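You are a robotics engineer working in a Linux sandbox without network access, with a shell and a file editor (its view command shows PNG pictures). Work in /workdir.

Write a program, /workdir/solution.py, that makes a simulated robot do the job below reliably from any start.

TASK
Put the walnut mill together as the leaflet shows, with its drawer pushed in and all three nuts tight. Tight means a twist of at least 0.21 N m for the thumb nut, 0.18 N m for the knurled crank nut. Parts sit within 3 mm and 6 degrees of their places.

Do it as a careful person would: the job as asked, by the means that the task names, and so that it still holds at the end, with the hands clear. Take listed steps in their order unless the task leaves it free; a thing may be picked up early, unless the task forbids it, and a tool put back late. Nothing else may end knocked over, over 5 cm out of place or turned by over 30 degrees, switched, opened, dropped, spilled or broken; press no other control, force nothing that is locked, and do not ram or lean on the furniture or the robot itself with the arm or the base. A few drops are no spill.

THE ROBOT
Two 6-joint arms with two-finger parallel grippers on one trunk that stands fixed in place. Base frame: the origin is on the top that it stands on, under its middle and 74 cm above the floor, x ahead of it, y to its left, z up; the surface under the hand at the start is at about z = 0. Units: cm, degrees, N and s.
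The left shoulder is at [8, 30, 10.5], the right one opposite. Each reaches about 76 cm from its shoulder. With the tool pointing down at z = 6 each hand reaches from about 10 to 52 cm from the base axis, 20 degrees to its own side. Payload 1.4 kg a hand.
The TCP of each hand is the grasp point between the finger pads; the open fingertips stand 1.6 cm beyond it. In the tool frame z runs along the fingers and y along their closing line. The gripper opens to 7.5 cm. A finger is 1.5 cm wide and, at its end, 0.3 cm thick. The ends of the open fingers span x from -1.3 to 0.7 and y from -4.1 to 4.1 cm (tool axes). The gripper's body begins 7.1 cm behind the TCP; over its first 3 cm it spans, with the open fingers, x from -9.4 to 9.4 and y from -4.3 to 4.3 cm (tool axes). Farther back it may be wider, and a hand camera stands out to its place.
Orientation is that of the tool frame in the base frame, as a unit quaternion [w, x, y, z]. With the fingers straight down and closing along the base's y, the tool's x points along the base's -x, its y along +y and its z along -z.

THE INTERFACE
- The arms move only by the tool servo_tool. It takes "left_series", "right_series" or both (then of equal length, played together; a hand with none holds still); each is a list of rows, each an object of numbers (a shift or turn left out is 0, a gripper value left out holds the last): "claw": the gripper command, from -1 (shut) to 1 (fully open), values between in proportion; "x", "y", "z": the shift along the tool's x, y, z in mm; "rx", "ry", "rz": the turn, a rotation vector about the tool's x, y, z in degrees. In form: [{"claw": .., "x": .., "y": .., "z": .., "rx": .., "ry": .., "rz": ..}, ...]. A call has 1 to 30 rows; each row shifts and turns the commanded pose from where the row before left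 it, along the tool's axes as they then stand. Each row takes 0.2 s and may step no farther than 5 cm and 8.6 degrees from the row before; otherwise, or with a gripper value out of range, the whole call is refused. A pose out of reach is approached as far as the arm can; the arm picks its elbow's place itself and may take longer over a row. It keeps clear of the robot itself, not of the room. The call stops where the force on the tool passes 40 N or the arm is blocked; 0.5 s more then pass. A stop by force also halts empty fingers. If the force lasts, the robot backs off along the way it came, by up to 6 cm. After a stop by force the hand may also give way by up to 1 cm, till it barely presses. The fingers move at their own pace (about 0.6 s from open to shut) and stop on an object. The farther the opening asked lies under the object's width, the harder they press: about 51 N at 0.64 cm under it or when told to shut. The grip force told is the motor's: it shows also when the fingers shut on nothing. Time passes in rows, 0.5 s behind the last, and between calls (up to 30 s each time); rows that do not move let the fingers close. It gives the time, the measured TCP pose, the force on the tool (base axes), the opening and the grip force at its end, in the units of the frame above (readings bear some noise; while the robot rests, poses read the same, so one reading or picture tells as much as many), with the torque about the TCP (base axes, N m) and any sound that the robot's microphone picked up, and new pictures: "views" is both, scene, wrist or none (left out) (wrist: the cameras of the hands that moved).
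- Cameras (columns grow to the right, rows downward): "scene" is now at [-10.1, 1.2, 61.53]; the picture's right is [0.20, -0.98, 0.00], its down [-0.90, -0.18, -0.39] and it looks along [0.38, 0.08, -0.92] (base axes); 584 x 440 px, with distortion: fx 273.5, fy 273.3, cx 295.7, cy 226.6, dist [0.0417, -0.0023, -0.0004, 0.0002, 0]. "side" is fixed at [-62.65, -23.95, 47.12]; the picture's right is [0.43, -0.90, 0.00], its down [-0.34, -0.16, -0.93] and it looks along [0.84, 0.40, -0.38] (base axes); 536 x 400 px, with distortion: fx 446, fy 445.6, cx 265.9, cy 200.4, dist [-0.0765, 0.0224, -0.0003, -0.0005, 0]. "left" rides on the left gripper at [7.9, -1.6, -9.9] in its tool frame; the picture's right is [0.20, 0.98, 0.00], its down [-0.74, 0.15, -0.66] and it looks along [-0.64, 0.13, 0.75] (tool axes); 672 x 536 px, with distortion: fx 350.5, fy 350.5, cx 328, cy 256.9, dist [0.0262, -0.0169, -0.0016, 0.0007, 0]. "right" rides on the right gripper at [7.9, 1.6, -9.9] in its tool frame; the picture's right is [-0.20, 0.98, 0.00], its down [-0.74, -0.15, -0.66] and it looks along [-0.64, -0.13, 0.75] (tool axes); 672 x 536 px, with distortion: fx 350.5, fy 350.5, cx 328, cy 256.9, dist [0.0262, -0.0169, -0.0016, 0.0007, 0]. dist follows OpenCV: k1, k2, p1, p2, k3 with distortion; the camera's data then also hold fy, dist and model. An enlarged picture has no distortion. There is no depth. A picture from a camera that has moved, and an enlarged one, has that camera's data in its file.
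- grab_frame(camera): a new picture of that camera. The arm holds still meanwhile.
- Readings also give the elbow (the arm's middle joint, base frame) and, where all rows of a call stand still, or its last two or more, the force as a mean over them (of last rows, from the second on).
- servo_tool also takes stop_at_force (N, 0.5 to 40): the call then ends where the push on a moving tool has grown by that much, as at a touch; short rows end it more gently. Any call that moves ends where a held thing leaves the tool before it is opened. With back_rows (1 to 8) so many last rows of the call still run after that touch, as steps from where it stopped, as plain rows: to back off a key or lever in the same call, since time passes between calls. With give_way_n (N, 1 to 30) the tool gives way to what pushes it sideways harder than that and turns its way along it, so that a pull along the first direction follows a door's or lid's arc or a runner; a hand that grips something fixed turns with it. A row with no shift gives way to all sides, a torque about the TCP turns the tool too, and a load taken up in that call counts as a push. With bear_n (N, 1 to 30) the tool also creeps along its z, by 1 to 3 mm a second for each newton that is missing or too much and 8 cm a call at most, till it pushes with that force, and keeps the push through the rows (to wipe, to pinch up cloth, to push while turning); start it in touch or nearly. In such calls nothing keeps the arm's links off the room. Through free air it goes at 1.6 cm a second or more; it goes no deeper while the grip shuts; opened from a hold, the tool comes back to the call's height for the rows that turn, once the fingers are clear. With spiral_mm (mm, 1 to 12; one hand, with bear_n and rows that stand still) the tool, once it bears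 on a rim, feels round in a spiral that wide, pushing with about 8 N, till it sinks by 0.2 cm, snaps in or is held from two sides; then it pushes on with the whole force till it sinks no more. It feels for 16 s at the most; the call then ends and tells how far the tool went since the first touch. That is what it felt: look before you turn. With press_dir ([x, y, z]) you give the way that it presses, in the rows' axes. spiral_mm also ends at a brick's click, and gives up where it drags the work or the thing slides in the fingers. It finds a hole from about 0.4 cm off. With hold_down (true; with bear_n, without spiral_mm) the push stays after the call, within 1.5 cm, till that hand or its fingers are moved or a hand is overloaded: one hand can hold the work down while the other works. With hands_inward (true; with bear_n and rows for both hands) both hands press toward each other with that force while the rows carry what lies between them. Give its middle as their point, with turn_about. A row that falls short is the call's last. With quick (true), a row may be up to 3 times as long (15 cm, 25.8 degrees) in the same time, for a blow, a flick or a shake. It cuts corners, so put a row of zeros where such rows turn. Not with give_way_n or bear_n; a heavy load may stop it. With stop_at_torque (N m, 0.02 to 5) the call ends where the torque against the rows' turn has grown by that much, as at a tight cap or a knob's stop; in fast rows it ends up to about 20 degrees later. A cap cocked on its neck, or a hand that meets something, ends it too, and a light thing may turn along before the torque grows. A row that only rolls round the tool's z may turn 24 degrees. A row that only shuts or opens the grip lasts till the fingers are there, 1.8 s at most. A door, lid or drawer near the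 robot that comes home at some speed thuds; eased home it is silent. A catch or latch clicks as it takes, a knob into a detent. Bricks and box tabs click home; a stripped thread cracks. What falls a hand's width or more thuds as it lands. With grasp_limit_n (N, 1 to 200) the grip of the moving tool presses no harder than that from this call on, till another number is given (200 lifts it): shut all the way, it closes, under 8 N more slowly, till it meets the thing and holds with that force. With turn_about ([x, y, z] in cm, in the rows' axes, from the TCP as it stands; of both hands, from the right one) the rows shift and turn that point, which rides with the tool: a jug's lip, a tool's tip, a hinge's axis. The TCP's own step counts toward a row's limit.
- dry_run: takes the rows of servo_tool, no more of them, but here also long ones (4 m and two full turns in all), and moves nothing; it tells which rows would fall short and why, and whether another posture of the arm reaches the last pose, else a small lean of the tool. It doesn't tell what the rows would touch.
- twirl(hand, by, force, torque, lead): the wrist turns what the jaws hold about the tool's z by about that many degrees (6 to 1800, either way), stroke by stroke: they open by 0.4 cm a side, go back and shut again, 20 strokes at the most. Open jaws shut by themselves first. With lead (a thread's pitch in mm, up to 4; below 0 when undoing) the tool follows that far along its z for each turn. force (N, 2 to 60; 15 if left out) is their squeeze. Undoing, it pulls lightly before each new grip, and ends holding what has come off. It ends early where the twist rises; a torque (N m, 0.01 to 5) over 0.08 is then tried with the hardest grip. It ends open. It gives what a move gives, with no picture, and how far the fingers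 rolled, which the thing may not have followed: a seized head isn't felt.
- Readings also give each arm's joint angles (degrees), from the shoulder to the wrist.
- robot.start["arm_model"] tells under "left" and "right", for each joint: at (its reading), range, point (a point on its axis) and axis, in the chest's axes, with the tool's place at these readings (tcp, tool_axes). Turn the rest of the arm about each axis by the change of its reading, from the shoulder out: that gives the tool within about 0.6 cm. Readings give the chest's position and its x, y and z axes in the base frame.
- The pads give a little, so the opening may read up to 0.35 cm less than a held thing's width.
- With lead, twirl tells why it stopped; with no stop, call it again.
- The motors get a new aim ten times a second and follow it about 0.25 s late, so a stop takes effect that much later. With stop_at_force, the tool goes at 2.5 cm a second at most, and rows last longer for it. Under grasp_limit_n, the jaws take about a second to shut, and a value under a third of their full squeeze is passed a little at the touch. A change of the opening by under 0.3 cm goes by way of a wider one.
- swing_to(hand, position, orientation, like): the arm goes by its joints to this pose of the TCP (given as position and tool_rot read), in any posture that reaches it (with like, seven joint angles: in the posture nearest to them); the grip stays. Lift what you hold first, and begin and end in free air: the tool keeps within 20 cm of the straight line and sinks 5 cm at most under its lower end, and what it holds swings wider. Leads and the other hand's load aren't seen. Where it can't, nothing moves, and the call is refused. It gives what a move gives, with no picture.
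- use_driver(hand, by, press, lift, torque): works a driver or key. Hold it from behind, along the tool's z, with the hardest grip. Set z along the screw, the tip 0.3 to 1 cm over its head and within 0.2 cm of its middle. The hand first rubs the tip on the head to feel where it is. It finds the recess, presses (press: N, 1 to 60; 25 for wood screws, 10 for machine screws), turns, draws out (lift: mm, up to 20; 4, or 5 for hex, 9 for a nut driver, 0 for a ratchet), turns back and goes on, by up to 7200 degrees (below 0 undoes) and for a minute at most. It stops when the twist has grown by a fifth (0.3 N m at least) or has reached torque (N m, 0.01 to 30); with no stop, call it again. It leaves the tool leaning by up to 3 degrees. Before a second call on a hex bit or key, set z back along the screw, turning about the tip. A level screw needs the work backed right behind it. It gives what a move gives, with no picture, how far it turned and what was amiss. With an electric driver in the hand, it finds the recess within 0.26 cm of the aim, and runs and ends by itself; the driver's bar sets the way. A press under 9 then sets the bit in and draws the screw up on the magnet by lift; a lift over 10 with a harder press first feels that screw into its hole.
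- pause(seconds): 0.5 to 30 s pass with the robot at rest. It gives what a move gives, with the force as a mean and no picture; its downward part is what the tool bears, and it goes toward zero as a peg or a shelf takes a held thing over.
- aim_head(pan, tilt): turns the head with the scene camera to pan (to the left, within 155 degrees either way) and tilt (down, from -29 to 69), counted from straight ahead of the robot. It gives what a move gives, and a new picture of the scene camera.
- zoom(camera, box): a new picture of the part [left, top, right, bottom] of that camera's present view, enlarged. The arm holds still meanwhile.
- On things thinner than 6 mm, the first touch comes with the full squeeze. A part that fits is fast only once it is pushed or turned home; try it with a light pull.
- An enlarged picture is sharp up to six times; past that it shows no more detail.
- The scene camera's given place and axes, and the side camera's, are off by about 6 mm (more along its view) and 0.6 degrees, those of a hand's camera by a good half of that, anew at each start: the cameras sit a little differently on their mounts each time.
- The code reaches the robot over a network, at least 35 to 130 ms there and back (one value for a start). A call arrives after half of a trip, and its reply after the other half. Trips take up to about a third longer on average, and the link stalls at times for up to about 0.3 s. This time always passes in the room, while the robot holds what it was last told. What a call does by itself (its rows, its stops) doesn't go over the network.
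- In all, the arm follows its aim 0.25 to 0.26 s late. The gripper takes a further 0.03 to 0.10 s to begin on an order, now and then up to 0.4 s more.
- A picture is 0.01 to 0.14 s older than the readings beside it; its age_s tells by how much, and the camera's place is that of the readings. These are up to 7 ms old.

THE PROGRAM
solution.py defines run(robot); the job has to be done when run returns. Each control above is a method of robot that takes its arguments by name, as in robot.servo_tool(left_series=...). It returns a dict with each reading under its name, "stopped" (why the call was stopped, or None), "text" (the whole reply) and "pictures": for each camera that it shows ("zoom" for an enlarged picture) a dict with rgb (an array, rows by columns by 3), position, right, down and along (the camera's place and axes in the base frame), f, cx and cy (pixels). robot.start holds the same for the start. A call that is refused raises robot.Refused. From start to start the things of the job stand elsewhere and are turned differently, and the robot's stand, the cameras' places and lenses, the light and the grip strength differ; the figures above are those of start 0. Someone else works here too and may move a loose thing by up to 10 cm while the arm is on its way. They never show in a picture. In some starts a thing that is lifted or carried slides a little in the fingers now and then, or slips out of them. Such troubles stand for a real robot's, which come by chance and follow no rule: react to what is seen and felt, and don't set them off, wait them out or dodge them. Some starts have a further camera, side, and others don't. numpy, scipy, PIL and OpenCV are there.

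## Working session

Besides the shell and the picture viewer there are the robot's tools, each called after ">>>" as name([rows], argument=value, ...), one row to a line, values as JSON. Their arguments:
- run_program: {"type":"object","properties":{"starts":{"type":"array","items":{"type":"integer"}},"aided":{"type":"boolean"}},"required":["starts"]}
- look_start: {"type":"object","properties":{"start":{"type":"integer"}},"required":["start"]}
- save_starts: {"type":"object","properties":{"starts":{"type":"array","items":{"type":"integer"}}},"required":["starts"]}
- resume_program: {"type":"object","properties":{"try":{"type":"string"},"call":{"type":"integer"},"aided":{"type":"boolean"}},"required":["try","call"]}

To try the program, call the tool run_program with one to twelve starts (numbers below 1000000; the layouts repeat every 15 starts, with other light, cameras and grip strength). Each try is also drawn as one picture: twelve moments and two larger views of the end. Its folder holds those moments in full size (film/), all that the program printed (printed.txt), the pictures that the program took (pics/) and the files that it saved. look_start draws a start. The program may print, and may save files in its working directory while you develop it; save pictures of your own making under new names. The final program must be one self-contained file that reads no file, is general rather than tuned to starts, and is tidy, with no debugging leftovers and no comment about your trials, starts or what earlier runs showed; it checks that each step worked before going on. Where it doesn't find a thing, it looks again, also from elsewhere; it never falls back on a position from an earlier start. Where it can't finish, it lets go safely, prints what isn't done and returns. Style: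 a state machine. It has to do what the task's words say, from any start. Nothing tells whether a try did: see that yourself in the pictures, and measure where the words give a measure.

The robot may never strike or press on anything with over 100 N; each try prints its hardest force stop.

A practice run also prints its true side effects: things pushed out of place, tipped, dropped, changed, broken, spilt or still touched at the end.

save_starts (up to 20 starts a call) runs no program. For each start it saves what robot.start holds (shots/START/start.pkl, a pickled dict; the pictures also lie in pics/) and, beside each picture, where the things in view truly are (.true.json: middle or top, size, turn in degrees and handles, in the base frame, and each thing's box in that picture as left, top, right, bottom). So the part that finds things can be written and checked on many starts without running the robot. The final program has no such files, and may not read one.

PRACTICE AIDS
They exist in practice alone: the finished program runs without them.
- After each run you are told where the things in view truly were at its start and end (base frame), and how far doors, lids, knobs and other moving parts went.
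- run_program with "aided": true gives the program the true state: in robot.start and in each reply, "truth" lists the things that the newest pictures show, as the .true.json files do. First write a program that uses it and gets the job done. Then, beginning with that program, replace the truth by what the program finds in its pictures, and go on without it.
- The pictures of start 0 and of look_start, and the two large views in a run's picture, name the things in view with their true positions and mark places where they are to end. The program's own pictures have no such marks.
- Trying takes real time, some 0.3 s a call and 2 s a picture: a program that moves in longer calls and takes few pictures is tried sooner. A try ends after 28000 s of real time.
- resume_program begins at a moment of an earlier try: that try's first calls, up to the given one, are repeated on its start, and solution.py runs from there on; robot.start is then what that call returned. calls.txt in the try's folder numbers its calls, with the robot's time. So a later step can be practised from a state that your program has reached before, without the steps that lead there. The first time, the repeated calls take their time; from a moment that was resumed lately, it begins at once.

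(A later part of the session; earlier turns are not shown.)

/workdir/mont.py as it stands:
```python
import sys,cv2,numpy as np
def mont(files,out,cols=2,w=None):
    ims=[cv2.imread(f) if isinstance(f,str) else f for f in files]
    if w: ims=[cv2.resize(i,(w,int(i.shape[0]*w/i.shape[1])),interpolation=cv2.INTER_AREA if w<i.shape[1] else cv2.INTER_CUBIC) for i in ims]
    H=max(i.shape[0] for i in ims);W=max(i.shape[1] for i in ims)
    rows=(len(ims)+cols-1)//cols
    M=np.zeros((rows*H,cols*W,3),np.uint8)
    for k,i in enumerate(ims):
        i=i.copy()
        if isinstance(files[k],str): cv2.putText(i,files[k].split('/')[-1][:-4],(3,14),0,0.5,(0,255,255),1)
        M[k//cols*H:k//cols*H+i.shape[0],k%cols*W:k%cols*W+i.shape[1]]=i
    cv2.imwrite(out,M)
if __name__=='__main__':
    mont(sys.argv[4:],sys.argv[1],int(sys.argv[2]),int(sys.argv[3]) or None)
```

```bash
cd /workdir && cat src/s70_skills.py
```

```text
# ----------------------------------------------------------------------------
# Skills: looking, travelling, taking, lowering and letting go.
# ----------------------------------------------------------------------------

SEEN, CLEARLY_SEEN = 0.42, 0.7
SLIPS = ((0.02, 0.2), (0.25, 3.0), (0.6, 9.0))
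PITCH, QUICK_TURN, RUB_RADIUS = 0.12, 12.0, 0.42


class Setback(Exception):
    """A step did not go as it should."""


def demand(condition, complaint):
    if not condition:
        raise Setback(complaint)


class Worker:
    def __init__(self, robot):
        self.robot = robot
        self.table = Frame()
        self.arms = {side: Arm(robot, side, self.table) for side in SIDES}
        self.head = Frame(self.table, camera_pose(robot.start["pictures"]["scene"]))
        self.scene = Camera(robot, "scene", self.head, np.eye(4)).loosen((0.4, 0.4, 0.7), 0.45)
        self.parts = [Part(kind, self.table) for kind in KINDS.values() for _ in range(1 + (kind.name == "thumb nut"))]
        self.mill = self.part("base")
        self.room = Room(self.arms, self.parts)
        self.watcher = None

    def part(self, name):
        return next(part for part in self.parts if part.kind.name == name)

    def partner(self, arm):
        return next(other for other in self.arms.values() if other is not arm)

    @property
    def occluders(self):
        own = [body for arm in self.arms.values() for body in (*arm.fingers.values(), arm.bulk)]
        pole = Body(Balls(POLE_BALLS[:, :3], POLE_BALLS[:, 3] - 0.4), self.table)
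        return [part for part in self.parts if part.found] + own + [pole, Body(MOUNTS, self.table)]

    def turn_head(self, pan, tilt):
        shot = self.robot.aim_head(pan=pan, tilt=tilt)["pictures"]["scene"]
        self.head.local = camera_pose(shot)
        self.scene.loosen(0.03, 0.1)

    def calibrate(self, arm):
        """Finds the hand camera's true place from how it sees the fingers."""
        for opening in (FULL_OPENING, 4.0):
            arm.open(opening)
            picture = arm.camera.close_up(apply(arm.hand.world, (0, 0, -1)), 5.0)
            fit = Fit([(picture, finger) for finger in arm.fingers.values()]).search()
            fit.accept() if fit.support() > SEEN else fit.undo()

    def doubt(self, part, along, about):
        """Allows for a part having moved, in the ways that it can."""
        if isinstance(part.parent, Hand):
            part.loosen(along, about, part.parent.world @ shift(*PAD))
        elif part.parent is self.table and part.corners[:, 2].min() < 0.1 and tilt_of(part.world) < 3:
            part.loosen_flat(along, about)
        else:
            part.loosen(along, about, shift(*part.middle if part.parent is self.table else part.place))

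    def pin(self, pictures, part):
        """Fits one part and what hangs on it, allowing for ever wider slips. Tells whether it is there."""
        pairs = [(picture, body) for picture in pictures for body in self.parts if body.hangs_on(part)]
        fits = []
        for slip in SLIPS:
            self.doubt(part, *slip)
            fits.append(Fit(pairs, self.occluders).search().undo())
        best = max(fits, key=lambda fit: agreement(fit.sights) - 0.025 * fits.index(fit))
        if best.support() < SEEN:
            part.belief.covariance = fits[0].prior
            return False
        best.accept()
        return True

    def match(self, pictures, needed, also=()):
        """Fits all that shows to pictures. Tells whether the needed parts are there; they and some others may have moved."""
        movable = list(dict.fromkeys([*needed, *also]))
        for part in dict.fromkeys([self.mill, *movable]):
            self.doubt(part, *SLIPS[0])
        fingers = [finger for arm in self.arms.values() if arm.camera is pictures[-1].camera for finger in arm.fingers.values()]
        bodies = [part for part in self.parts if part.found and norm(part.middle - needed[-1].middle) < 35] + fingers
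        fit = Fit([(picture, body) for picture in pictures for body in bodies], self.occluders).search()
        unsure = [part for part in movable if fit.support(part) < CLEARLY_SEEN - 0.1 * (part is self.mill)]
        fit.sights = [s for s in fit.sights if s.matched.mean() > SEEN and not any(map(s.body.hangs_on, unsure))]
        fit.refine((1.5,)).accept()
        if not all(self.pin(pictures, part) or part not in needed for part in unsure):
            return False
        for part in needed:
            if part.kind.marks and find_turn(pictures, part, self.occluders):
                self.pin(pictures, part)
        return True

    def see(self, arm, *needed, also=(), point=None, radius=None, wide=True):
        """Looks at the last of some parts from the head and the hands. Tells whether all are about where they should be."""
        point = needed[-1].middle if point is None else point
        radius = radius or needed[-1].shape.radius + 1.5
        pictures = [self.scene.close_up(point, radius + 2), arm.camera.close_up(point, radius)]
        if wide and pictures[-1].focal > 1.5 * arm.camera.view.focal:
            pictures.append(arm.camera.whole())
        if self.watcher not in (None, arm):
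            pictures.insert(1, self.watcher.camera.close_up(point, max(radius + 1, 7.0)))
        return self.match(pictures, needed, also)

    def watch(self, helper, point, radius, unlike=None):
        """Brings a hand's camera to bear on a point of the mill, at an angle to another line of sight."""
        goal = self.room.viewpoint(helper, point, radius, unlike=unlike)
        if goal is not None and self.room.route(helper, solve(helper.side, goal)) is not None:
            self.travel(helper, goal, FULL_OPENING)
            if self.match([helper.camera.close_up(self.mill.middle, 16)], [self.mill]):
                self.watcher = helper

    def travel(self, arm, goal, opening=None):
        """Goes through the air to a pose."""
        if arm is self.watcher:
            self.watcher = None
        arm.aim = arm.hand.reading
        route = self.room.route(arm, solve(arm.side, goal))
        demand(route is not None, f"the {arm.side} arm finds no clear way")
        poses = []
        for a, b in zip(route, route[1:]):
            count = math.ceil(max(abs(b - a).max() / 5, gap(forward(arm.side, a), forward(arm.side, b))[0] / 2.6)) + 1
            share = np.arange(1, count + 1) / count
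            poses += list(forward(arm.side, a + np.outer(share - 0.08 * np.sin(2 * math.pi * share), b - a)))
        demand(arm.move(*poses, step=4.5, openings=[None] * (len(poses) // 2) + [opening]),
               f"the {arm.side} arm was stopped on its way")

    def park(self, arm):
        if abs(arm.posture - self.room.rest[arm.side]).max() > 8:
            self.travel(arm, forward(arm.side, self.room.rest[arm.side]))

    def settle(self, arm, goal, point=PAD, within=0.04):
        """Corrects the small errors that the joints' friction leaves at a point of the tool."""
        for _ in range(5):
            if norm((apply(goal, point) - apply(arm.hand.world, point)) * (1, 1, 0.5)) < within:
                return
            arm.move(blend(arm.hand.world, goal, 0.8))

    def reach(self, arm, part, grip, opening):
        """Brings the fingers to a pose on a part."""

        def before(back):
            return moved(part.world @ grip, back * way_out(part.world @ grip))

        self.travel(arm, before(STAND_OFF), opening)
        for back, radius in ((1.8, 6.0), (0.0, 4.0)):
            first = part.world
            demand(self.see(arm, part, radius=max(radius, part.shape.radius + 1), wide=back > 0),
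                   f"the {part.kind.name} is not where it was")
            if part.kind.round:
                grip = rot_z(yaw_of(inverse(part.world) @ first)) @ grip
            demand(gap(before(0), arm.hand.world)[1] < 15, f"the {part.kind.name} has been turned")
            demand(arm.move(before(back + 0.4 * STAND_OFF * (back > 0)), before(back)),
                   f"the fingers met something beside the {part.kind.name}")
        self.settle(arm, before(0), within=0.08)

    def grasp(self, arm, part, width):
        arm.shut()
        demand(-0.45 < arm.width - width < 0.35, f"the fingers missed the {part.kind.name}")
        arm.held = part.put(arm.hand)
        self.doubt(part, 0.12, 1.5)

    def let_go(self, arm, opening, parent=None):
        """Opens the fingers and draws them away."""
        if arm.held:
            arm.held.put(parent or self.table)
            arm.held = None
        arm.relax(opening)
        tool = arm.hand.world
        arm.aim = arm.hand.reading
        arm.move(moved(tool, way_out(tool)), moved(tool, STAND_OFF * way_out(tool)))

    def rub(self, arm, tool, way, wiggle):
        """Moves the held part round in a widening spiral across its way, turning it to and fro."""
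        pivot, axes = apply(tool, arm.held.local[:3, 3]), aligning(UP, way)
        arm.press(*[moved(turned_about(rot_z(wiggle * math.sin(12 * share ** 2)), pivot) @ tool,
                          axes @ heading(1200 * share) * RUB_RADIUS * share)
                    for share in np.sqrt(np.arange(1, 27) / 26)], step=0.6)

    def turn_nut(self, strokes, nut, seat, twist):
        """Runs a nut down its thread stroke by stroke, and tightens it. Tells whether the twist was reached."""
        arm, snug, idle = strokes.arm, False, [0.08]
        height = float(np.clip(nut.place[2] - seat[2], 0, 1))
        while height > -2.5 * PITCH:
            place = seat + UP * max(height, 0)
            back = [arm.hand.reading_for(tool) for tool in strokes.arc(place, strokes.azimuth, strokes.first, QUICK_TURN)]
            demand(arm.send(back + 2 * back[-1:], [None] * len(back) + [None, 0.0], quick=True,
                            grasp_limit_n=200 if snug else 30), "the fingers met something at a nut")
            demand(abs(arm.width - nut.kind.pinches[0][1]) < 0.5, f"the fingers missed the {nut.kind.name}")
            if snug and self.tighten(strokes, place, np.median(idle), twist):
                return True
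            ahead = strokes.arc(place - 0.2 * UP, strokes.first, strokes.last, QUICK_TURN)
            if not snug and arm.send([arm.hand.reading_for(tool) for tool in ahead], quick=True, stop_at_torque=0.2):
                idle.append(arm.twist)
            else:
                snug = not snug
            height -= PITCH * max(strokes.first - strokes.azimuth, 30) / 360
            arm.send([arm.hand.reading] * 2, [None, strokes.opening], quick=True)
        return False

    def tighten(self, strokes, place, idle, twist):
        """Turns on in small steps for as long as the nut resists. Tells whether the twist was reached."""
        felt = []
        for azimuth in np.arange(strokes.first - 4, strokes.last, -4):
            strokes.arm.press(strokes.tool(place, azimuth + 2), strokes.tool(place, azimuth))
            felt.append(strokes.arm.twist - idle)
            if len(felt) > 2 and np.mean(felt[-3:]) > twist:
                return True
            if len(felt) > 6 and np.mean(felt[-3:]) < 0.08:
                break
        return False
```

```bash
cd /workdir && cat src/s80_job.py
```

```text
# ----------------------------------------------------------------------------
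# The job, as a state machine. Each state returns the next one.
# ----------------------------------------------------------------------------

SETBACKS_PER_STEP, MOVES_PER_STEP, MISSES_PER_FIT = 8, 24, 9
TWIST_MARGIN = 1.7


class Job(Worker):
    """done counts the finished steps; fitted is the present step's part, once it is on the mill."""

    def __init__(self, robot):
        super().__init__(robot)
        self.done = self.setbacks = self.moves = 0
        self.plan = self.fitted = self.looked_from = None
        self.goal = Frame(self.table)

    @property
    def step(self):
        return STEPS[self.done]

    @property
    def seat(self):
        return self.part(self.step.holder).world @ self.step.seat

    @property
    def way(self):
        return self.mill.world[:3, :3] @ self.step.way

    @property
    def loose_parts(self):
        return [part for part in self.parts if part.found and part.parent is self.table and part.kind.pinches]

    def enter(self, state):
        try:
            return state()
        except (Setback, self.robot.Refused) as trouble:
            print(f"{state.__name__}: {trouble}")
            self.setbacks += 1
            for arm in self.arms.values():
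                self.room.shun(arm)
            if self.setbacks > SETBACKS_PER_STEP + 3:
                return self.report
            return self.recover

    def work(self, state):
        while state:
            state = self.enter(state)

    def prepare(self):
        for arm in self.arms.values():
            self.calibrate(arm)
        self.turn_head(0, 60)
        return self.survey

    # Deciding what to do.

    def choose(self):
        if self.done == len(STEPS) or self.moves == MOVES_PER_STEP:
            return self.withdraw
        if self.fitted and not self.step.twist and (self.fitted.place - self.seat[:3, 3]) @ self.way < self.step.within:
            return self.advance
        self.moves += 1
        demand(self.candidates, f"no {self.step.name} is to be seen")
        self.plan = self.plan_step() or self.plan_clearing() or self.plan_shove()
        demand(self.plan, f"the hands find no way to fit the {self.step.name}")
        return {Carry: self.fetch, Push: self.push, Strokes: self.screw}[type(self.plan)]

    @property
    def candidates(self):
        return [self.fitted] if self.fitted else [part for part in self.loose_parts if part.kind.name == self.step.name]

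    def plan_step(self):
        """The best plan for what the present step needs next."""
        room, step, fitted, seat = self.room, self.step, self.fitted, self.seat[:3, 3]
        if not fitted:
            return cheapest(plan_carry(room, part, self.seats_for(part), step.moves(self.mill.world), self.lift_of(part))
                            for part in self.candidates)
        if not step.twist:
            moves = [shift(*share * (seat - fitted.place)) for share in np.linspace(0, 1, 7)]
            pushes = (Push(room, fitted, apply(fitted.world, DRAWER_KNOB), -self.way, moves[:count]) for count in (7, 5, 3))
            return next((push for push in pushes if np.isfinite(push.cost)), None)
        if step.holder == "base":
            return cheapest(Strokes(room, arm, fitted, seat) for arm in self.arms.values())
        return plan_counterhold(room, self.part("crank"), fitted, seat)

    def lift_of(self, part):
        """The moves that bring a part clear of where it lies."""
        on_mill = part.middle[2] > 8
        return [shift(z=z) for z in np.linspace(0, max(self.step.hover, 5), 4)] if on_mill else LIFT

    def seats_for(self, part):
        """The part's seat; of the crank's four, those in which a hand can best hold it later."""
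        if self.step.name != "crank":
            yield self.seat
            return
        plans = {}
        for angle in (0, 90, 180, 270):
            with part.imagined(self.seat @ rot_z(angle)):
                plans[angle] = plan_counterhold(self.room, part, self.part("crank nut"), apply(self.seat, UP * 0.8))
        best = cheapest(plans.values())
        yield from (self.seat @ rot_z(angle) for angle, plan in plans.items() if plan and plan.cost < best.cost + 2.5)

    def plan_clearing(self):
        """A carry that takes away the nearest loose part that is in the way."""
        points = np.array([self.candidates[0].middle, self.seat[:3, 3] + self.way * self.step.hover])
        others = sorted(set(self.loose_parts) - set(self.candidates), key=lambda other: other.distance(points).min())
        plan = None
        for other in others:
            other.found = False
            plan = self.plan_step()
            if plan:
                break
        for hidden in others:
            hidden.found = True
        if not plan:
            return None
        hands = apply(plan.tools, [PAD, (8, 0, -10)]).reshape(-1, 3)
        return plan_carry(self.room, other, keep_clear=np.vstack([points, hands]))

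    def plan_shove(self):
        """A push of the mill or the part over the table after which the step can be done, or a carry that clears its way."""
        options = []
        for part in [self.mill] + [part for part in self.candidates if part.middle[2] < 4 and not self.fitted]:
            loose = [other for other in self.loose_parts if other is not part]
            passing = loose + [other for other in self.parts if other.hangs_on(part)]
            for point, way, moves in shoves(part):
                swept = apply(np.array(moves) @ part.world, part.shape.skin).reshape(-1, 3)
                room = self.room.distance(swept, passing).reshape(len(moves), -1).min(1)
                if room[1:].min() < min(2.5, 0.6 * room[0]):
                    continue
                with part.imagined(moves[-1] @ part.world):
                    then, awkward = self.plan_step(), awkwardness(self.mill.place)
                push = then and cheapest([Push(self.room, part, point, way, moves)])
                if push:
                    blocking = [other for other in loose if other.distance(swept).min() < 1.5]
                    first = plan_carry(self.room, blocking[0], keep_clear=swept) if blocking else push
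                    if first:
                        first.cost = then.cost + push.cost + awkward + RELAY_COST * len(blocking)
                        options.append(first)
        return cheapest(options)

    # Carrying a part.

    def fetch(self):
        carry = self.plan
        arm, part = carry.arm, carry.part
        lift = self.lift_of(part)
        self.goal.put(self.part(self.step.holder) if carry.final else self.table, carry.goal)
        self.park(self.partner(arm))
        self.reach(arm, part, carry.grip, carry.opening)
        self.grasp(arm, part, carry.width)
        arm.move(lift[-1] @ arm.hand.world)
        demand(arm.width > carry.width - 0.5 and self.see(arm, part, wide=False), f"the {part.kind.name} is not in the hand")
        self.aim_at([self.goal.world])
        return self.insert if carry.final else self.set_down

    def aim_at(self, goals):
        demand(self.plan.renew(self.room, goals), f"the {self.plan.part.kind.name} sits badly in the hand")
        self.goal.put(self.goal.parent, self.plan.goal)

    def set_down(self):
        carry = self.plan
        arm, part = carry.arm, carry.part
        self.travel(arm, carry.tool_for(LIFT[-1] @ self.goal.world))
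        for height in (1.5, 0.2):
            demand(self.see(arm, part, wide=height > 1), f"the {part.kind.name} is not in the hand")
            arm.move(carry.tool_for(moved(self.goal.world, UP * height)))
        arm.press(carry.tool_for(moved(self.goal.world, UP * -0.3)))
        self.let_go(arm, carry.release)
        self.doubt(part.put(self.table, self.goal.world), 0.3, 3)
        demand(self.see(arm, part, wide=False), f"the {part.kind.name} did not stay where it was put")
        return self.choose if carry.planned else self.recover

    def insert(self):
        carry, step = self.plan, self.step
        arm, part = carry.arm, carry.part
        self.travel(arm, carry.tool_for(step.approach(self.mill.world) @ self.goal.world))
        self.watch(self.partner(arm), (part.middle + apply(self.goal.world, part.shape.middle)) / 2, step.mouth,
                   unlike=part.middle - arm.camera.place)
        self.look_at_fit(wide=True)
        self.aim_at([self.goal.world])
        self.lower()
        self.let_go(arm, carry.release, self.mill)
        self.doubt(part, 0.15, 1.5)
        if not (self.see(arm, part) and step.holds(part.within(self.goal), 1.5 * step.short + 0.3)):
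            part.put(self.table)
            raise Setback(f"the {step.name} does not sit right")
        self.fitted = part
        return self.choose

    @property
    def way_left(self):
        return (self.plan.part.place - self.goal.place) @ self.way

    def before_seat(self, distance, guide):
        """The pose on the way to the seat, on the axis of the guiding part."""
        place = self.step.offset(self.mill.world, distance) @ self.goal.world
        if guide is not self.mill:
            axis = guide.world[:3, 2]
            place[:3, 3] = guide.place + axis * (place[2, 3] - guide.place[2]) / axis[2]
        return place

    def look_at_fit(self, wide):
        step = self.step
        guides = [self.part(gate.guide) for gate in step.gates]
        demand(self.see(self.plan.arm, self.mill, self.part(step.holder), self.plan.part, also=guides,
                        radius=step.mouth, wide=wide), f"the {step.name} or the mill is not where it was")
        self.looked_from = self.way_left

    def lower(self):
        """Brings the held part along its way, through each gate and on to the end."""
        step, misses, blocked = self.step, 0, False
        while self.way_left > step.short + 0.2:
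            left = self.way_left
            ahead = [gate for gate in step.gates if gate.start < left + 0.18]
            if blocked:
                misses += 1
                demand(misses < MISSES_PER_FIT, f"the {step.name} does not go on")
                gate = min(step.gates, key=lambda gate: abs(gate.start - left))
                blocked = not self.pass_gate(gate._replace(start=left), misses)
            elif ahead:
                blocked = not self.pass_gate(ahead[0], 0)
            if not blocked and len(ahead) < 2:
                end = self.plan.tool_for(self.before_seat(step.short, self.part(step.gates[-1].guide)))
                self.plan.arm.press(end, moved(end, -0.4 * UP - 0.3 * self.way))
                blocked = True

    def pass_gate(self, gate, misses):
        """Lines the held part up with a gate, taps it in, and rubs where it stands on the rim. Tells whether it is in."""
        arm, part, way = self.plan.arm, self.plan.part, self.way
        aside = np.cross(way, RANDOM.normal(size=3)) * 0.04 * min(misses, 3)
        spin = rot_z(self.step.wiggle * (0, 0, 1, -1)[misses % 4])

        def mouth():
            return self.before_seat(gate.start, self.part(gate.guide))

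        def tool_at(height):
            return self.plan.tool_for(moved(mouth() @ spin, aside + height * way))

        for _ in range(4):
            far = self.way_left - gate.start > 1.4
            arm.move(tool_at(0.9 if far else gate.lead), step=0.8)
            if gate.play < 0.3 and (misses % 2 or self.looked_from - gate.start > (3.0 if far else 0.6 + 5 * gate.play)):
                self.look_at_fit(wide=far)
            off = inverse(mouth()) @ part.world
            if not far and norm(np.cross(off[:3, 3], self.step.way)) < 0.2 + gate.play and tilt_of(off) < 2:
                break
        self.settle(arm, tool_at(gate.lead), part.local[:3, 3], within=max(0.6 * gate.play, 0.06))
        arm.press(tool_at(-0.55), step=0.15)
        if self.way_left > gate.start - 0.3:
            self.rub(arm, tool_at(self.way_left - gate.start - 0.35), way, self.step.wiggle)
            arm.press(tool_at(-0.8))
        return self.way_left < gate.start - 0.3

    # Pushing and screwing.

    def push(self):
        """Pushes the drawer home, or a thing over the table."""
        plan = self.plan
        arm, part = plan.arm, plan.part
        planned = inverse(part.world)
        self.park(self.partner(arm))
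        self.reach(arm, part, planned @ plan.tools[0], 0.0)
        tools, end = part.world @ planned @ plan.tools, part.world @ planned @ plan.moves[-1] @ inverse(planned)
        way = unit((tools[-1] - tools[-2])[:3, 3])
        arm.press(*tools, moved(tools[-1], (PUSH_GAP + 1.0) * way), step=0.35)
        arm.press(moved(arm.hand.world, -0.8 * way))
        self.let_go(arm, 0.0)
        arm.open(3.0)
        distance, angle = gap(part.world, end)
        part.put(part.parent, end)
        if part is self.fitted:
            part.loosen((0.1, 0.1 + 0.15 * distance, 0.05), (0.3, 0.3, 1.0))
        else:
            part.loosen_flat(0.5 + 0.1 * distance, 4 + 0.15 * angle)
        demand(self.see(arm, *dict.fromkeys([self.mill, part] if part is self.fitted else [part])),
               f"the {part.kind.name} did not go where it was pushed")
        return self.choose

    def screw(self):
        strokes, nut, step = self.plan, self.fitted, self.step
        arm, partner = strokes.arm, self.partner(strokes.arm)
        if strokes.counterhold is None:
            self.park(partner)
        else:
            crank = self.part("crank")
            self.park(arm)
            self.reach(partner, crank, inverse(crank.world) @ strokes.counterhold, KNOB_OPENING)
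            partner.shut(20)
        self.reach(arm, nut, inverse(nut.world) @ strokes.tool(nut.place, strokes.entry), strokes.opening)
        tight = self.turn_nut(strokes, nut, self.seat[:3, 3], TWIST_MARGIN * step.twist)
        arm.relax(strokes.opening)
        arm.move(*strokes.arc(self.seat[:3, 3] + 0.3 * UP, strokes.azimuth, strokes.entry))
        self.let_go(arm, strokes.opening)
        if strokes.counterhold is not None:
            self.let_go(partner, KNOB_OPENING)
        nut.put(self.mill, self.seat).loosen((0.05, 0.05, 0.3), 1.0)
        demand(self.see(arm, self.mill, nut), f"the {step.name} does not show")
        demand(tight and step.holds(inverse(self.seat) @ nut.world, 0.25), f"the {step.name} is not tight")
        return self.advance

    def advance(self):
        self.done += 1
        self.setbacks, self.moves, self.fitted = 0, 0, None
        return self.choose

    # Getting out of trouble, and ending.

    def recover(self):
        """Frees both hands, then has a new look at everything."""
        for arm in sorted(self.arms.values(), key=lambda arm: arm.held is not None):
            if arm.held:
                return self.unload
            if self.room.clearance(arm, arm.posture[None], arm.width).min() < 2.5:
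                self.let_go(arm, min(arm.width + 1.5, FULL_OPENING))
        return self.survey if self.setbacks <= SETBACKS_PER_STEP else self.withdraw

    def unload(self):
        """Takes the held part away from the mill and finds it a spot on the table."""
        carry, step = self.plan, self.step
        arm, part = carry.arm, carry.part
        arm.relax()
        if arm.width < min(carry.width - 0.5, 0.3) or not self.see(arm, part):
            part.found = False
            self.let_go(arm, min(arm.width + 2, FULL_OPENING))
            return self.recover
        if carry.final and norm(part.place - self.goal.place) < step.hover:
            out = moved(arm.hand.world, self.way * (step.hover - self.way_left))
            arm.move(out, moved(out, 2 * UP), step=0.4)
        carry.final, carry.planned, carry.moves = False, False, LIFT
        self.park(self.partner(arm))
        for rests in (part.kind.rests[:1], part.kind.rests):
            for spot in free_spots(self.room, part):
                places = lying_poses(self.room, part, spot, rests)
                if places and carry.renew(self.room, places):
                    self.goal.put(self.table, carry.goal)
                    return self.set_down
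        raise Setback(f"there is no spot for the {part.kind.name}")

    def withdraw(self):
        for arm in self.arms.values():
            self.park(arm)
        return self.report

    def report(self):
        if self.done < len(STEPS):
            print("Not done:", ", ".join(step.name for step in STEPS[self.done:]))
        else:
            print("The mill is put together.")


def run(robot):
    job = Job(robot)
    job.work(job.prepare)
```

```bash
cd /workdir && cat hooks.py dev.py build.sh tr.sh ed.py; cat /tmp/f.py; cat truth.py; ls runs | tr '\n' ' '; ls shots | tr '\n' ' '
```

```text
# ---- development hooks ----
import pickle,sys,os,traceback,types,re,time
exec(open('/workdir/truth.py').read())
np.set_printoptions(precision=2,suppress=True,linewidth=200)
G=globals()
STATIC={**{n:v for n,v in G.items() if isinstance(v,(Shape,Kind))},**{'K'+n:k for n,k in KINDS.items()},**{'F%d'%n:k for n,k in FINGERS.items()},**{'S%d'%n:k for n,k in enumerate(STEPS)}}
class Pk(pickle.Pickler):
    def persistent_id(s,o):
        if isinstance(o,Log): return ('robot',)
        if isinstance(o,type) and G.get(o.__name__) is o and o.__module__==Log.__module__: return ('class',o.__name__)
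        if isinstance(o,(Shape,Kind,Step)):
            for n,v in STATIC.items():
                if v is o: return ('static',n)
        if isinstance(o,np.ndarray) and o.size>200000: return ('big',)
def dump(o,f):
    with open(f,'wb') as h: Pk(h).dump(o)
def undump(f,robot=None):
    class U(pickle.Unpickler):
        def persistent_load(s,p): return robot if p[0]=='robot' else G[p[1]] if p[0]=='class' else STATIC[p[1]] if p[0]=='static' else None
    return U(open(f,'rb')).load()
def _gs(s):
    d={k:v for k,v in s.__dict__.items() if k in('focal','centre','camera','size')}
    if getattr(s,'keep',0): d['png']=cv2.imencode('.png',np.dstack([s.rgb,s.masked]),[cv2.IMWRITE_PNG_COMPRESSION,1])[1].tobytes()
    return d
def _ss(s,d):
    s.__dict__.update(d)
    if 'png' in d: a=cv2.imdecode(np.frombuffer(d['png'],np.uint8),-1); s.rgb=a[...,:3].copy(); s.masked=a[...,3].copy()
    else: s.masked=np.zeros(s.size[::-1],np.uint8)
Picture.__getstate__=_gs; Picture.__setstate__=_ss
class Log:
    n=0; f=None
    def __init__(s,robot): s.r=robot; s.start=robot.start; s.Refused=robot.Refused; s.truth=robot.start.get('truth'); s.L=[]
    def __getattr__(s,n):
        f=getattr(s.r,n)
        def g(**k):
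            Log.n+=1; r=f(**k)
            if r.get('truth'): s.truth=r['truth']
            s.L.append((Log.n,n,k,{a:b for a,b in r.items() if a!='pictures'}))
            for l in r.get('text','').split('\n'):
                if not l.startswith(('left_','right_','clock','chest','head','left joints','right joints','taken','stops so far')) and 'of its own' not in l: say('  !!',l[:300])
            return r
        return g
def say(*a):
    if Log.f: _print(Log.n,*a,file=Log.f,flush=True)
    else: _print(*a)
def wrapm(cls,name,after):
    f=getattr(cls,name)
    def g(s,*a,**k): r=f(s,*a,**k); after(s,r,*a,**k); return r
    setattr(cls,name,g)
def _sent(s,r,aims,*a,**k):
    who='<'.join(f.name for f in traceback.extract_stack()[::-1] if f.name not in('g','_sent','send'))
    o=''
    if s.held: 
        d=inverse(JOB.goal.world)@s.held.world; o=f'off {s.held.place-JOB.goal.place} rot {JOB.goal.world[:3,:3]@rotvec_of(d)}'
    say(' ','<'.join(who.split('<')[:2]),s.side[0],len(aims),'pad',s.pad,'lag',s.lag,'w',s.width,'F',np.array(s.reply[s.side+'_ft_force']),'Tz',s.reply[s.side+'_torque'][2],o)
def drawfit(P,sights,w=480):
    k=w/P.size[0]; im=cv2.resize((255*(P.rgb[:,:,::-1]/255)**.7).astype(np.uint8),None,fx=k,fy=k,interpolation=cv2.INTER_AREA)
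    for s in sights:
        if s.picture is not P: continue
        px=(P.project(apply(s.body.world,s.points))[0]+.5)*k-.5
        for (u,v),m in zip(np.clip(px,-9,9000),s.matched): cv2.circle(im,(int(u*8),int(v*8)),5,(0,255,0) if m else (0,0,255),-1,cv2.LINE_AA,3)
    return cv2.resize(im,(w,int(w*.78)))
def nameof(b): return b.kind.name if hasattr(b,'kind') else 'f'
def hook_match():
    m=Worker.match; last={}
    wrapm(Fit,'search',lambda s,r,*a: last.update(F=s,n=last.get('n',0)+1)); wrapm(Fit,'accept',lambda s,r,*a: last.update(F=s))
    def g(s,pictures,needed,*a,**k):
        tag=f'{Log.n:04d}'
        if not os.path.exists(f'look/{tag}.pkl'):
            for P in pictures: P.keep=1
            dump((s,pictures,needed,a,k),f'look/{tag}.pkl')
            for P in pictures: P.keep=0
        b=needed[-1]; w0=b.world; l0=b.local.copy(); arm=next((x for x in s.arms.values() if x.camera is pictures[-1].camera),s.arms['left']); h0=arm.pad
        last['n']=0; r=m(s,pictures,needed,*a,**k); F=last['F']
        cv2.imwrite(f'look/{tag}.jpg',np.hstack([drawfit(P,F.sights) for P in pictures]))
        T=[t for t in (s.robot.truth or []) if TN.get(t['name'])==nameof(b)]; o=''
        if T: t=min(T,key=lambda t:norm(t['centre']-b.middle)); o=f"true-est {t['centre']-b.middle} tilt {t['tilt']}/{tilt_of(b.world):.1f}"
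        say('  LOOK',r,last['n'],' '.join(f'{nameof(x)[:7]}={F.support(x):.2f}' for x in dict.fromkeys([b]+[q.body for q in F.sights]) if x is b or x is s.mill),'/'.join(f'{F.support(b,P):.1f}' for P in pictures),'dhand',arm.pad-h0,'dlocal',twist_of(inverse(l0)@b.local),o)
        return r
    Worker.match=g
def truth_survey(s):
    T=json.load(open('/workdir/keep/truths.json')); t0=[t for t in s.robot.start['truth'] if 'base' in t['name']][0]
    T=min(T,key=lambda L:sum(norm(np.subtract(t['centre'],t0['centre']))+abs(t['yaw']-t0['yaw']) for t in L if 'base' in t['name']))
    if s.mill.found:
        for a in s.arms.values(): s.park(a)
        s.scene.whole(); N=[t for t in s.robot.truth if t['name'] in TN and (t['centre'][2]<5 or 'base' in t['name'])]; say('TRUTH',[(t['name'],t['centre'],t['yaw'],t['tilt']) for t in s.robot.truth if t['name'] in TN]); used=[]
        for t in N:
            c=[p for p in s.parts if p.kind.name==TN[t['name']] and p.parent is s.table and p not in used]
            if c: p=min(c,key=lambda p:norm(p.middle-t['centre'])); used.append(p); p.put(s.table,truth_pose(t)).loosen_flat(.15,1); p.found=True
        return s.choose
    for t in T:
        if t['name'] in TN:
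            p=next(p for p in s.parts if p.kind.name==TN[t['name']] and not p.found); p.put(s.table,truth_pose(t)).loosen_flat(.15,1); p.found=True
            if p.kind.name=='spindle': p.loosen(.1,1)
    s.room.set_clutter(truth_heights(T)); s.room.rest={'left':vec(20,-35,100,55,0,0),'right':vec(-20,-35,100,55,0,0)}
    for a in s.arms.values(): s.park(a)
    s.match([s.scene.whole(),s.scene.close_up(s.mill.middle,16)],[s.mill])
    return s.choose
import json
_print=print
def print(*a,**k):
    _print(*a,**k)
    if Log.f and not k: say('PRINT',*a)
def run(robot):
    global JOB
    R=Log(robot); Log.f=open('trace.txt','w'); os.makedirs('look',exist_ok=True); os.makedirs('ck',exist_ok=True); t0=time.time()
    cv2.setNumThreads(1); CFG.update(CFG.get('by',{}).get(int(os.getcwd().split('start')[-1]),{}))
    wrapm(Arm,'send',_sent); hook_match()
    if CFG.get('truth'): Job.survey=truth_survey; truth_survey.__name__='survey'
    if CFG.get('resume'):
        f=CFG['resume']; JOB,name=undump(f,R); Log.n=int(re.findall(r'ck/(\d+)',f)[0]); JOB.room.set_clutter(JOB.room.heights)
    else: JOB,name=Job(R),'prepare'; JOB.done=CFG.get('first',0)
    def enter(s,state):
        name=state.__name__; dump((s,name),f'ck/{Log.n:04d}_{name}.pkl'); c=s.plan
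        say('STATE',name,STEPS[min(s.done,len(STEPS)-1)].name,f't={time.time()-t0:.0f} cpu={time.process_time():.0f}',f'{c.part.kind.name} {c.arm.side} cost {c.cost:.1f} final {c.final} w {c.width} pad {apply(c.grip,PAD)} q {solve(c.arm.side,c.part.world@c.grip).round()} -> {solve(c.arm.side,c.goal@c.grip).round()}' if name=='fetch' else '')
        if name=='choose':
            while s.done in CFG.get('skip',()): s.done+=1
        if CFG.get('until') and eval(CFG['until']): raise KeyboardInterrupt
    try:
        if CFG.get('exp'): G[CFG['exp']](JOB,R)
        else:
            e=Job.enter; Job.enter=lambda s,state:(enter(s,state),e(s,state))[1]; JOB.work(getattr(JOB,name))
    except KeyboardInterrupt: print('until',JOB.done,round(time.time()-t0))
    except Exception: say(traceback.format_exc()); print(traceback.format_exc()[-400:])
    finally: dump((JOB,'choose'),f'ck/{Log.n:04d}_end.pkl'); pickle.dump(R.L,open('log.pkl','wb'))
import glob,pickle,json,sys
for f in sorted(glob.glob('/workdir/src/s*.py')): exec(compile(open(f).read(),f,'exec'))
from mont import mont
from scipy.spatial import cKDTree
np.set_printoptions(precision=2,suppress=True,linewidth=170)
def load(f):
    p={k:(np.array(v) if isinstance(v,list) else v) for k,v in json.load(open(f+'.json')).items()}; p['rgb']=cv2.imread(f+'.png')[:,:,::-1].copy(); return p
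def campose(p):
    u,_,v=np.linalg.svd(np.array([p['right'],p['down'],p['along']]).T); return pose(u@v,p['position'])
def mkpic(p,parent=None,frame=None):
    rgb=p['rgb']
    if 'dist' in p:
        K=np.array([[p['f'],0,p['cx']],[0,p['fy'],p['cy']],[0,0,1]]);K2=K.copy();K2[1,1]=p['f']
        rgb=cv2.undistort(rgb,K,np.array(p['dist']),None,K2)
    if frame is None:
        frame=Frame(parent).put(parent,campose(p))
    P=Picture(rgb,p['f'],(p['cx'],p['cy']),frame)
    if 'dist' in p: P.masked[:6]=P.masked[-6:]=1; P.masked[:,:6]=P.masked[:,-6:]=1
    return P
def draw(P,sights,k=1.5,txt=''):
    im=cv2.resize((255*(P.rgb[:,:,::-1]/255)**.6).astype(np.uint8),None,fx=k,fy=k,interpolation=cv2.INTER_CUBIC)
    for s in sights:
        if s.picture is not P: continue
        px=(P.project(apply(s.body.world,s.points))[0]+.5)*k-.5
        for (u,v),m in zip(np.clip(px,-9,9000),s.matched): cv2.circle(im,(int(u*8),int(v*8)),8,(0,255,0) if m else (0,0,255),-1,cv2.LINE_AA,3)
    cv2.putText(im,txt,(4,18),0,.6,(0,255,255),1,cv2.LINE_AA)
    return im
def calibrate(make,par,fits,bodies,iters=4,sig=.2,width=1.5,fixed=()):
    names=[n for n in par if n not in fixed]; p0=dict(par)
    for it in range(iters):
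        keys={(b.key,) if hasattr(b,'key') else () for b in bodies}; kof=lambda b:(b.key,) if hasattr(b,'key') else ()
        SH={k:make(*k,**par) for k in keys}; ALT={k:[make(*k,**{**par,n:par[n]+.01}) for n in names] for k in keys}
        for b in bodies: b.shape=SH[kof(b)]
        H=np.eye(len(names))/sig**2; g=-np.array([par[n]-p0[n] for n in names])/sig**2
        for F in fits:
            F.look(); F.refine((2*width,width))
            A=[];y=[];W=[]
            for s in F.sights:
                px,sl,sc=s.linearise(F.loose); s.probe(px,int(4*width)+3); miss=s.match(px,np.hypot(width,.012*sc)); lk=s.likely
                rows=np.einsum("nc,nck->nk",s.normal,sl); J=np.zeros((len(px),len(names)))
                if s.body in bodies:
                    eye=apply(inverse(s.body.world),s.picture.camera.place); sh=SH[kof(s.body)]; alt=ALT[kof(s.body)]
                    def at(shape):
                        P,T,_=shape.edges(eye)
                        d,i=cKDTree(np.c_[P,.3*T]).query(np.c_[s.points,.3*s.tangents],k=4)
                        D=P[i]-s.points[:,None]; Tm=T[i]+s.tangents[:,None]; Tm/=np.linalg.norm(Tm,axis=2,keepdims=True)+1e-9
                        D-=(D*Tm).sum(2,keepdims=True)*Tm
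                        D=D[np.arange(len(D)),np.linalg.norm(D,axis=2).argmin(1)]
                        ok=np.linalg.norm(D,axis=1)<.03
                        return ((s.picture.project(apply(s.body.world,s.points+D))[0]-px)*s.normal).sum(1),ok
                    b0,ok0=at(sh)
                    for k,a in enumerate(alt):
                        b1,ok=at(a); J[:,k]=(b1-b0)/.01*ok*ok0
                A.append(np.c_[J,rows]);y.append(miss);W.append(lk/(lk+.2)/(2*np.hypot(.6,.02*sc))**2)
            if not A: continue
            A=np.vstack(A);y=np.concatenate(y);W=np.concatenate(W);n=len(names)
            N=A.T@(A*W[:,None]);b=A.T@(W*y); N[n:,n:]+=np.eye(len(N)-n); b[n:]-=F.state
            K=N[:n,n:]@np.linalg.inv(N[n:,n:]); H+=N[:n,:n]-K@N[n:,:n]; g+=b[:n]-K@b[n:]
        d=np.linalg.solve(H,g)
        for n,v in zip(names,d): par[n]+=v
    sd=np.sqrt(np.diag(np.linalg.inv(H)))
    print(', '.join(f'{n}={par[n]:.3f}({s*1000:.0f})' for n,s in zip(names,sd)))
    return par
exec(open('/workdir/plot.py').read())

class FakeRobot:
    def __init__(s,start): s.start=start
def draw_balls(im,P,c,r,k=1,col=(0,255,255)):
    px,d=P.project(c)
    for p,dd,rr in zip(px,d,r):
        if dd>rr+1 and abs(p).max()<5000: cv2.circle(im,(int(p[0]*k),int(p[1]*k)),int(k*rr*P.focal/dd),col,1,cv2.LINE_AA)
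exec(open('/workdir/truth.py').read())
def truth_of(n):
    n%=15; T=[]
    def add(L):
        for t in L:
            if not any(t['name']==u['name'] and norm(np.subtract(t['centre'],u['centre']))<1 for u in T): T.append(t)
    for f in glob.glob(f'/workdir/runs/00[39]_start{n}/log.pkl'):
        for _,_,r,_ in pickle.load(open(f,'rb')): add(r.get('truth') or [])
    for g in glob.glob(f'/workdir/shots/{n}/pics/*.true.json'):
        j=json.load(open(g)); add(j if isinstance(j,list) else j.get('things',j))
    return T
exec(compile(open('/workdir/hooks.py').read(),'/workdir/hooks.py','exec'))
TT=json.load(open('/workdir/keep/truths.json'))
def world_of(n):
    s=Job(FakeRobot(pickle.load(open(f'/workdir/shots/{n}/start.pkl','rb'))))
    for t in TT[n]:
        if t['name'] in TN:
            p=next(p for p in s.parts if p.kind.name==TN[t['name']] and not p.found); p.put(s.table,truth_pose(t)); p.found=True
    s.room.set_clutter(truth_heights(TT[n])); s.room.rest={'left':vec(20,-35,100,55,0,0),'right':vec(-20,-35,100,55,0,0)}
    return s
def why(s,p,place,moves,top=6):
    tools,widths,poor=p.kind.grasps; at=((place@p.kind.turns)[:,None]@tools).reshape(-1,4,4); w=np.tile(widths,len(p.kind.turns))
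    for a in s.arms.values():
        st=[(m@at,w,0) for m in moves]+[(moved(moves[0]@at,b*way_out(moves[0]@at)),np.minimum(w+1.4,7.5),.2*b) for b in (0,1.5,3.5,6)]
        Q=[solve(a.side,t) for t,_,_ in st]; J=np.array([joint_room(a.side,q) for q in Q]); ok=np.flatnonzero(J.min(0)>-5)
        if not len(ok): print(a.side,'out of reach',J.min(0).max()); continue
        C=np.array([s.room.clearance(a,q[ok],o[ok],[p])-wn for q,(t,o,wn) in zip(Q,st)]); S=np.array([strain(a.side,q[ok]) for q in Q]).max(0)
        sc=np.minimum(C.min((0,2)),(J.min(0)[ok]-5)/10)
        for k in np.argsort(-sc)[:top]:
            t=at[ok[k]]; print(a.side,'pad',apply(inverse(place)@t,PAD).round(1),'lean %.0f az %.0f'%(angle_between(t[:3,2],-UP),bearing(t[:3,1])-90),'q',Q[0][ok[k]].round(),'jr %.0f@%d'%(J[:,ok[k]].min(),J[:,ok[k]].argmin()),'strain %.1f'%S[k],'clear',C[:,k,:3].min(0),C[:,k,:3].argmin(0))
def upto(s,n):
    for s.done,step in enumerate(STEPS[:n]):
        p=[p for p in s.loose_parts if p.kind.name==step.name][-1]; p.put(s.mill,s.part(step.holder).world@step.seat)
    s.done=n
def pano(n):
    S=pickle.load(open(f'/workdir/runs/009_start{n}/shots.pkl','rb'))
    r,W=[(r,p) for t,c,r,p in S if t=='whole'][0]; tiles=[p for t,c,r,p in S if t=='tile']
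    s=Job(FakeRobot(pickle.load(open(f'/workdir/shots/{n}/start.pkl','rb')))); s.head.local=camera_pose(W)
    for a in s.arms.values(): a.note(r)
    P=s.scene.develop(W); k=3; big=cv2.resize(P.rgb,None,fx=k,fy=k,interpolation=cv2.INTER_CUBIC); ref=big.copy(); f=P.focal*k; c=(P.centre+.5)*k-.5
    for p in tiles:
        z=f/p['f']; M=np.array([[z,0,c[0]-z*p['cx']],[0,z,c[1]-z*p['cy']]])
        w=cv2.warpAffine(p['rgb'],M,big.shape[1::-1],flags=cv2.INTER_CUBIC,borderMode=cv2.BORDER_REPLICATE); m=cv2.warpAffine(np.ones(p['rgb'].shape[:2],np.uint8),M,big.shape[1::-1],flags=0)>0
        big[m]=np.clip(w[m]*np.median(ref[m]/(w[m]+.1),axis=0),0,255)
    return s,Picture(big,f,c,s.scene)
PANOS=(0,1,2,3,4,5,6,7,8,10,13,14)
def put_truth(s,n):
    for t in TT[n%15]:
        if t['name'] in TN:
            p=next(p for p in s.parts if p.kind.name==TN[t['name']] and not p.found); p.put(s.table,truth_pose(t)).loosen_flat(.15,1); p.found=True
#!/bin/bash
# usage: build.sh "dict(cfg)" [experiment file]   |  build.sh final
cd /workdir
if [ "$1" = final ]; then cat src/s*.py > solution.py; else { cat src/s*.py hooks.py $2; echo "CFG=$1"; } > solution.py; fi
python3 -m py_compile solution.py && wc -l solution.py
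#!/bin/bash
# tr.sh run start pattern [from] [to]
awk -v a=${4:-0} -v b=${5:-99999} '($1+0>=a && $1+0<=b)' /workdir/runs/$(printf %03d $((10#$1)))_start$2/trace.txt | grep -E "${3:-.}" | sed -E 's/ +/ /g; s/\[ /[/g; s/ \]/]/g; s/([ [-])0\./\1./g' | cut -c1-${W:-200}
def sub(f,*pairs):
    f='/workdir/'+f; s=open(f).read()
    for a,b in zip(pairs[::2],pairs[1::2]):
        assert s.count(a)==1,(f,s.count(a),a[:80])
        s=s.replace(a,b)
    open(f,'w').write(s)
def between(f,a,b,new):
    """replace from a up to (not including) b; b None = end"""
    f='/workdir/'+f; s=open(f).read(); assert s.count(a)==1,(f,s.count(a),a)
    i=s.index(a); j=len(s) if b is None else s.index(b,i+1)
    open(f,'w').write(s[:i]+new+s[j:])
exec(open('/workdir/dev.py').read())
cv2.setNumThreads(1)
S=[]; wrapm(Fit,'search',lambda s,r,*a: S.append(s.support()))
for n in map(int,sys.argv[1:]):
    s,P=pano(n); t0=time.time()
    sc=Scan(P,GROUND[40:75,65:105].reshape(-1,3),s.occluders); tab=sc.open_table(); top=hull_of(GROUND[tab]); o=[]; sights=[]
    for p in s.parts:
        t1=time.time(); S.clear(); F=sc.find(p,top)
        if F: F.accept(); p.found=True; sc.known.append(p); sc.cover(p); sights+=F.sights
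        T=[norm(t['centre']-p.middle) for t in TT[n] if TN.get(t['name'],t['name'])==p.kind.name]
        o.append(f"{p.kind.name[:7]}:"+(f"{F.support():.2f} e{min(T,default=-1):.1f}"+(f" T{tilt_of(p.world):.0f}" if tilt_of(p.world)>5 else '') if F else f'NONE({max(S,default=0):.2f})')+f' {len(S)}/{time.time()-t1:.0f}s')
    print(n,f'{time.time()-t0:.0f}s',' | '.join(o),flush=True)
    H=sc.clutter(top); px=P.project(GROUND)[0].astype(np.float32); a=cv2.remap(P.rgb[...,::-1],px,None,cv2.INTER_LINEAR)
    a[~top]//=3; a[H>0]=np.c_[0*H[H>0],255-H[H>0]*12,255+0*H[H>0]]; a[top&~sc.sees(GROUND)&(H==0),0]=200
    cv2.imwrite(f'/tmp/o{n}.png',cv2.resize(a[::-1,::-1],None,fx=3,fy=3,interpolation=0)); cv2.imwrite(f'/tmp/d{n}.jpg',draw(P,sights,1))
TN={"spindle block":"block",'walnut mill base':'base','nut drawer':'drawer','burr ring':'burr ring','burr spindle':'spindle','mill hopper':'hopper','bridge bar':'bridge','brass bushing':'bushing','mill crank':'crank','thumb nut':'thumb nut','knurled crank nut':'crank nut'}
def truth_pose(t):
    k=TN[t['name']]; T=flat_pose(*t['centre'][:2],t['yaw'])
    if k=='base': return T@shift(y=2.55)
    if k=='crank': return T@shift(-4.1)
    if k=='spindle': return shift(*t['centre'])@rot_z(t['yaw']+SPY)@rot_y(t['tilt'])@shift(z=-7.45)
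    return T
SPY=-90
def truth_heights(T):
    H=np.zeros(GRID_CELLS[:2]); G=np.stack([*np.indices(GRID_CELLS[:2]),np.zeros(GRID_CELLS[:2])],-1)+GRID_LOW
    for t in T:
        if t['name'] in TN: continue
        L=apply(inverse(flat_pose(*t['centre'][:2],t['yaw'])),G); s=np.array(t['size'])/2
        m=(abs(L[...,0])<s[0]+.5)&(abs(L[...,1])<s[1]+.5); h=np.full(m.shape,t['centre'][2]+s[2]+.5)
        if t['name']=='leaflet': h=np.minimum(h,(L[...,1]+s[1]+1.5)*2.5)
        H=np.maximum(H,m*h)
    return H
002_start11 003_start11 004_start11 005_start11 006_start11 006_start26 006_start41 007_start11 007_start26 008_start0 009_start0 009_start1 009_start10 009_start13 009_start14 009_start2 009_start3 009_start4 009_start5 009_start6 009_start7 009_start8 010_start11 010_start26 011_start11 011_start26 011_start41 011_start56 012_start3 012_start7 013_start14 013_start6 014_start11 014_start3 014_start7 014_start8 015_start3 016_start3 017_start0 017_start11 017_start3 017_start7 018_start21 018_start22 018_start25 018_start29 018_start71 0 1 10 11 12 13 14 2 3 4 5 6 7 8 9 
```

```bash
cd /workdir && ls /tmp/d*.jpg /tmp/o*.png | tr '\n' ' '; python3 mont.py /tmp/m.jpg 2 800 /tmp/d2.jpg /tmp/d6.jpg /tmp/d8.jpg /tmp/d13.jpg
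```

```text
/tmp/d0.jpg /tmp/d1.jpg /tmp/d10.jpg /tmp/d13.jpg /tmp/d14.jpg /tmp/d2.jpg /tmp/d3.jpg /tmp/d4.jpg /tmp/d5.jpg /tmp/d6.jpg /tmp/d7.jpg /tmp/d8.jpg /tmp/o0.png /tmp/o1.png /tmp/o10.png /tmp/o13.png /tmp/o14.png /tmp/o2.png /tmp/o3.png /tmp/o4.png /tmp/o5.png /tmp/o6.png /tmp/o7.png /tmp/o8.png 
```

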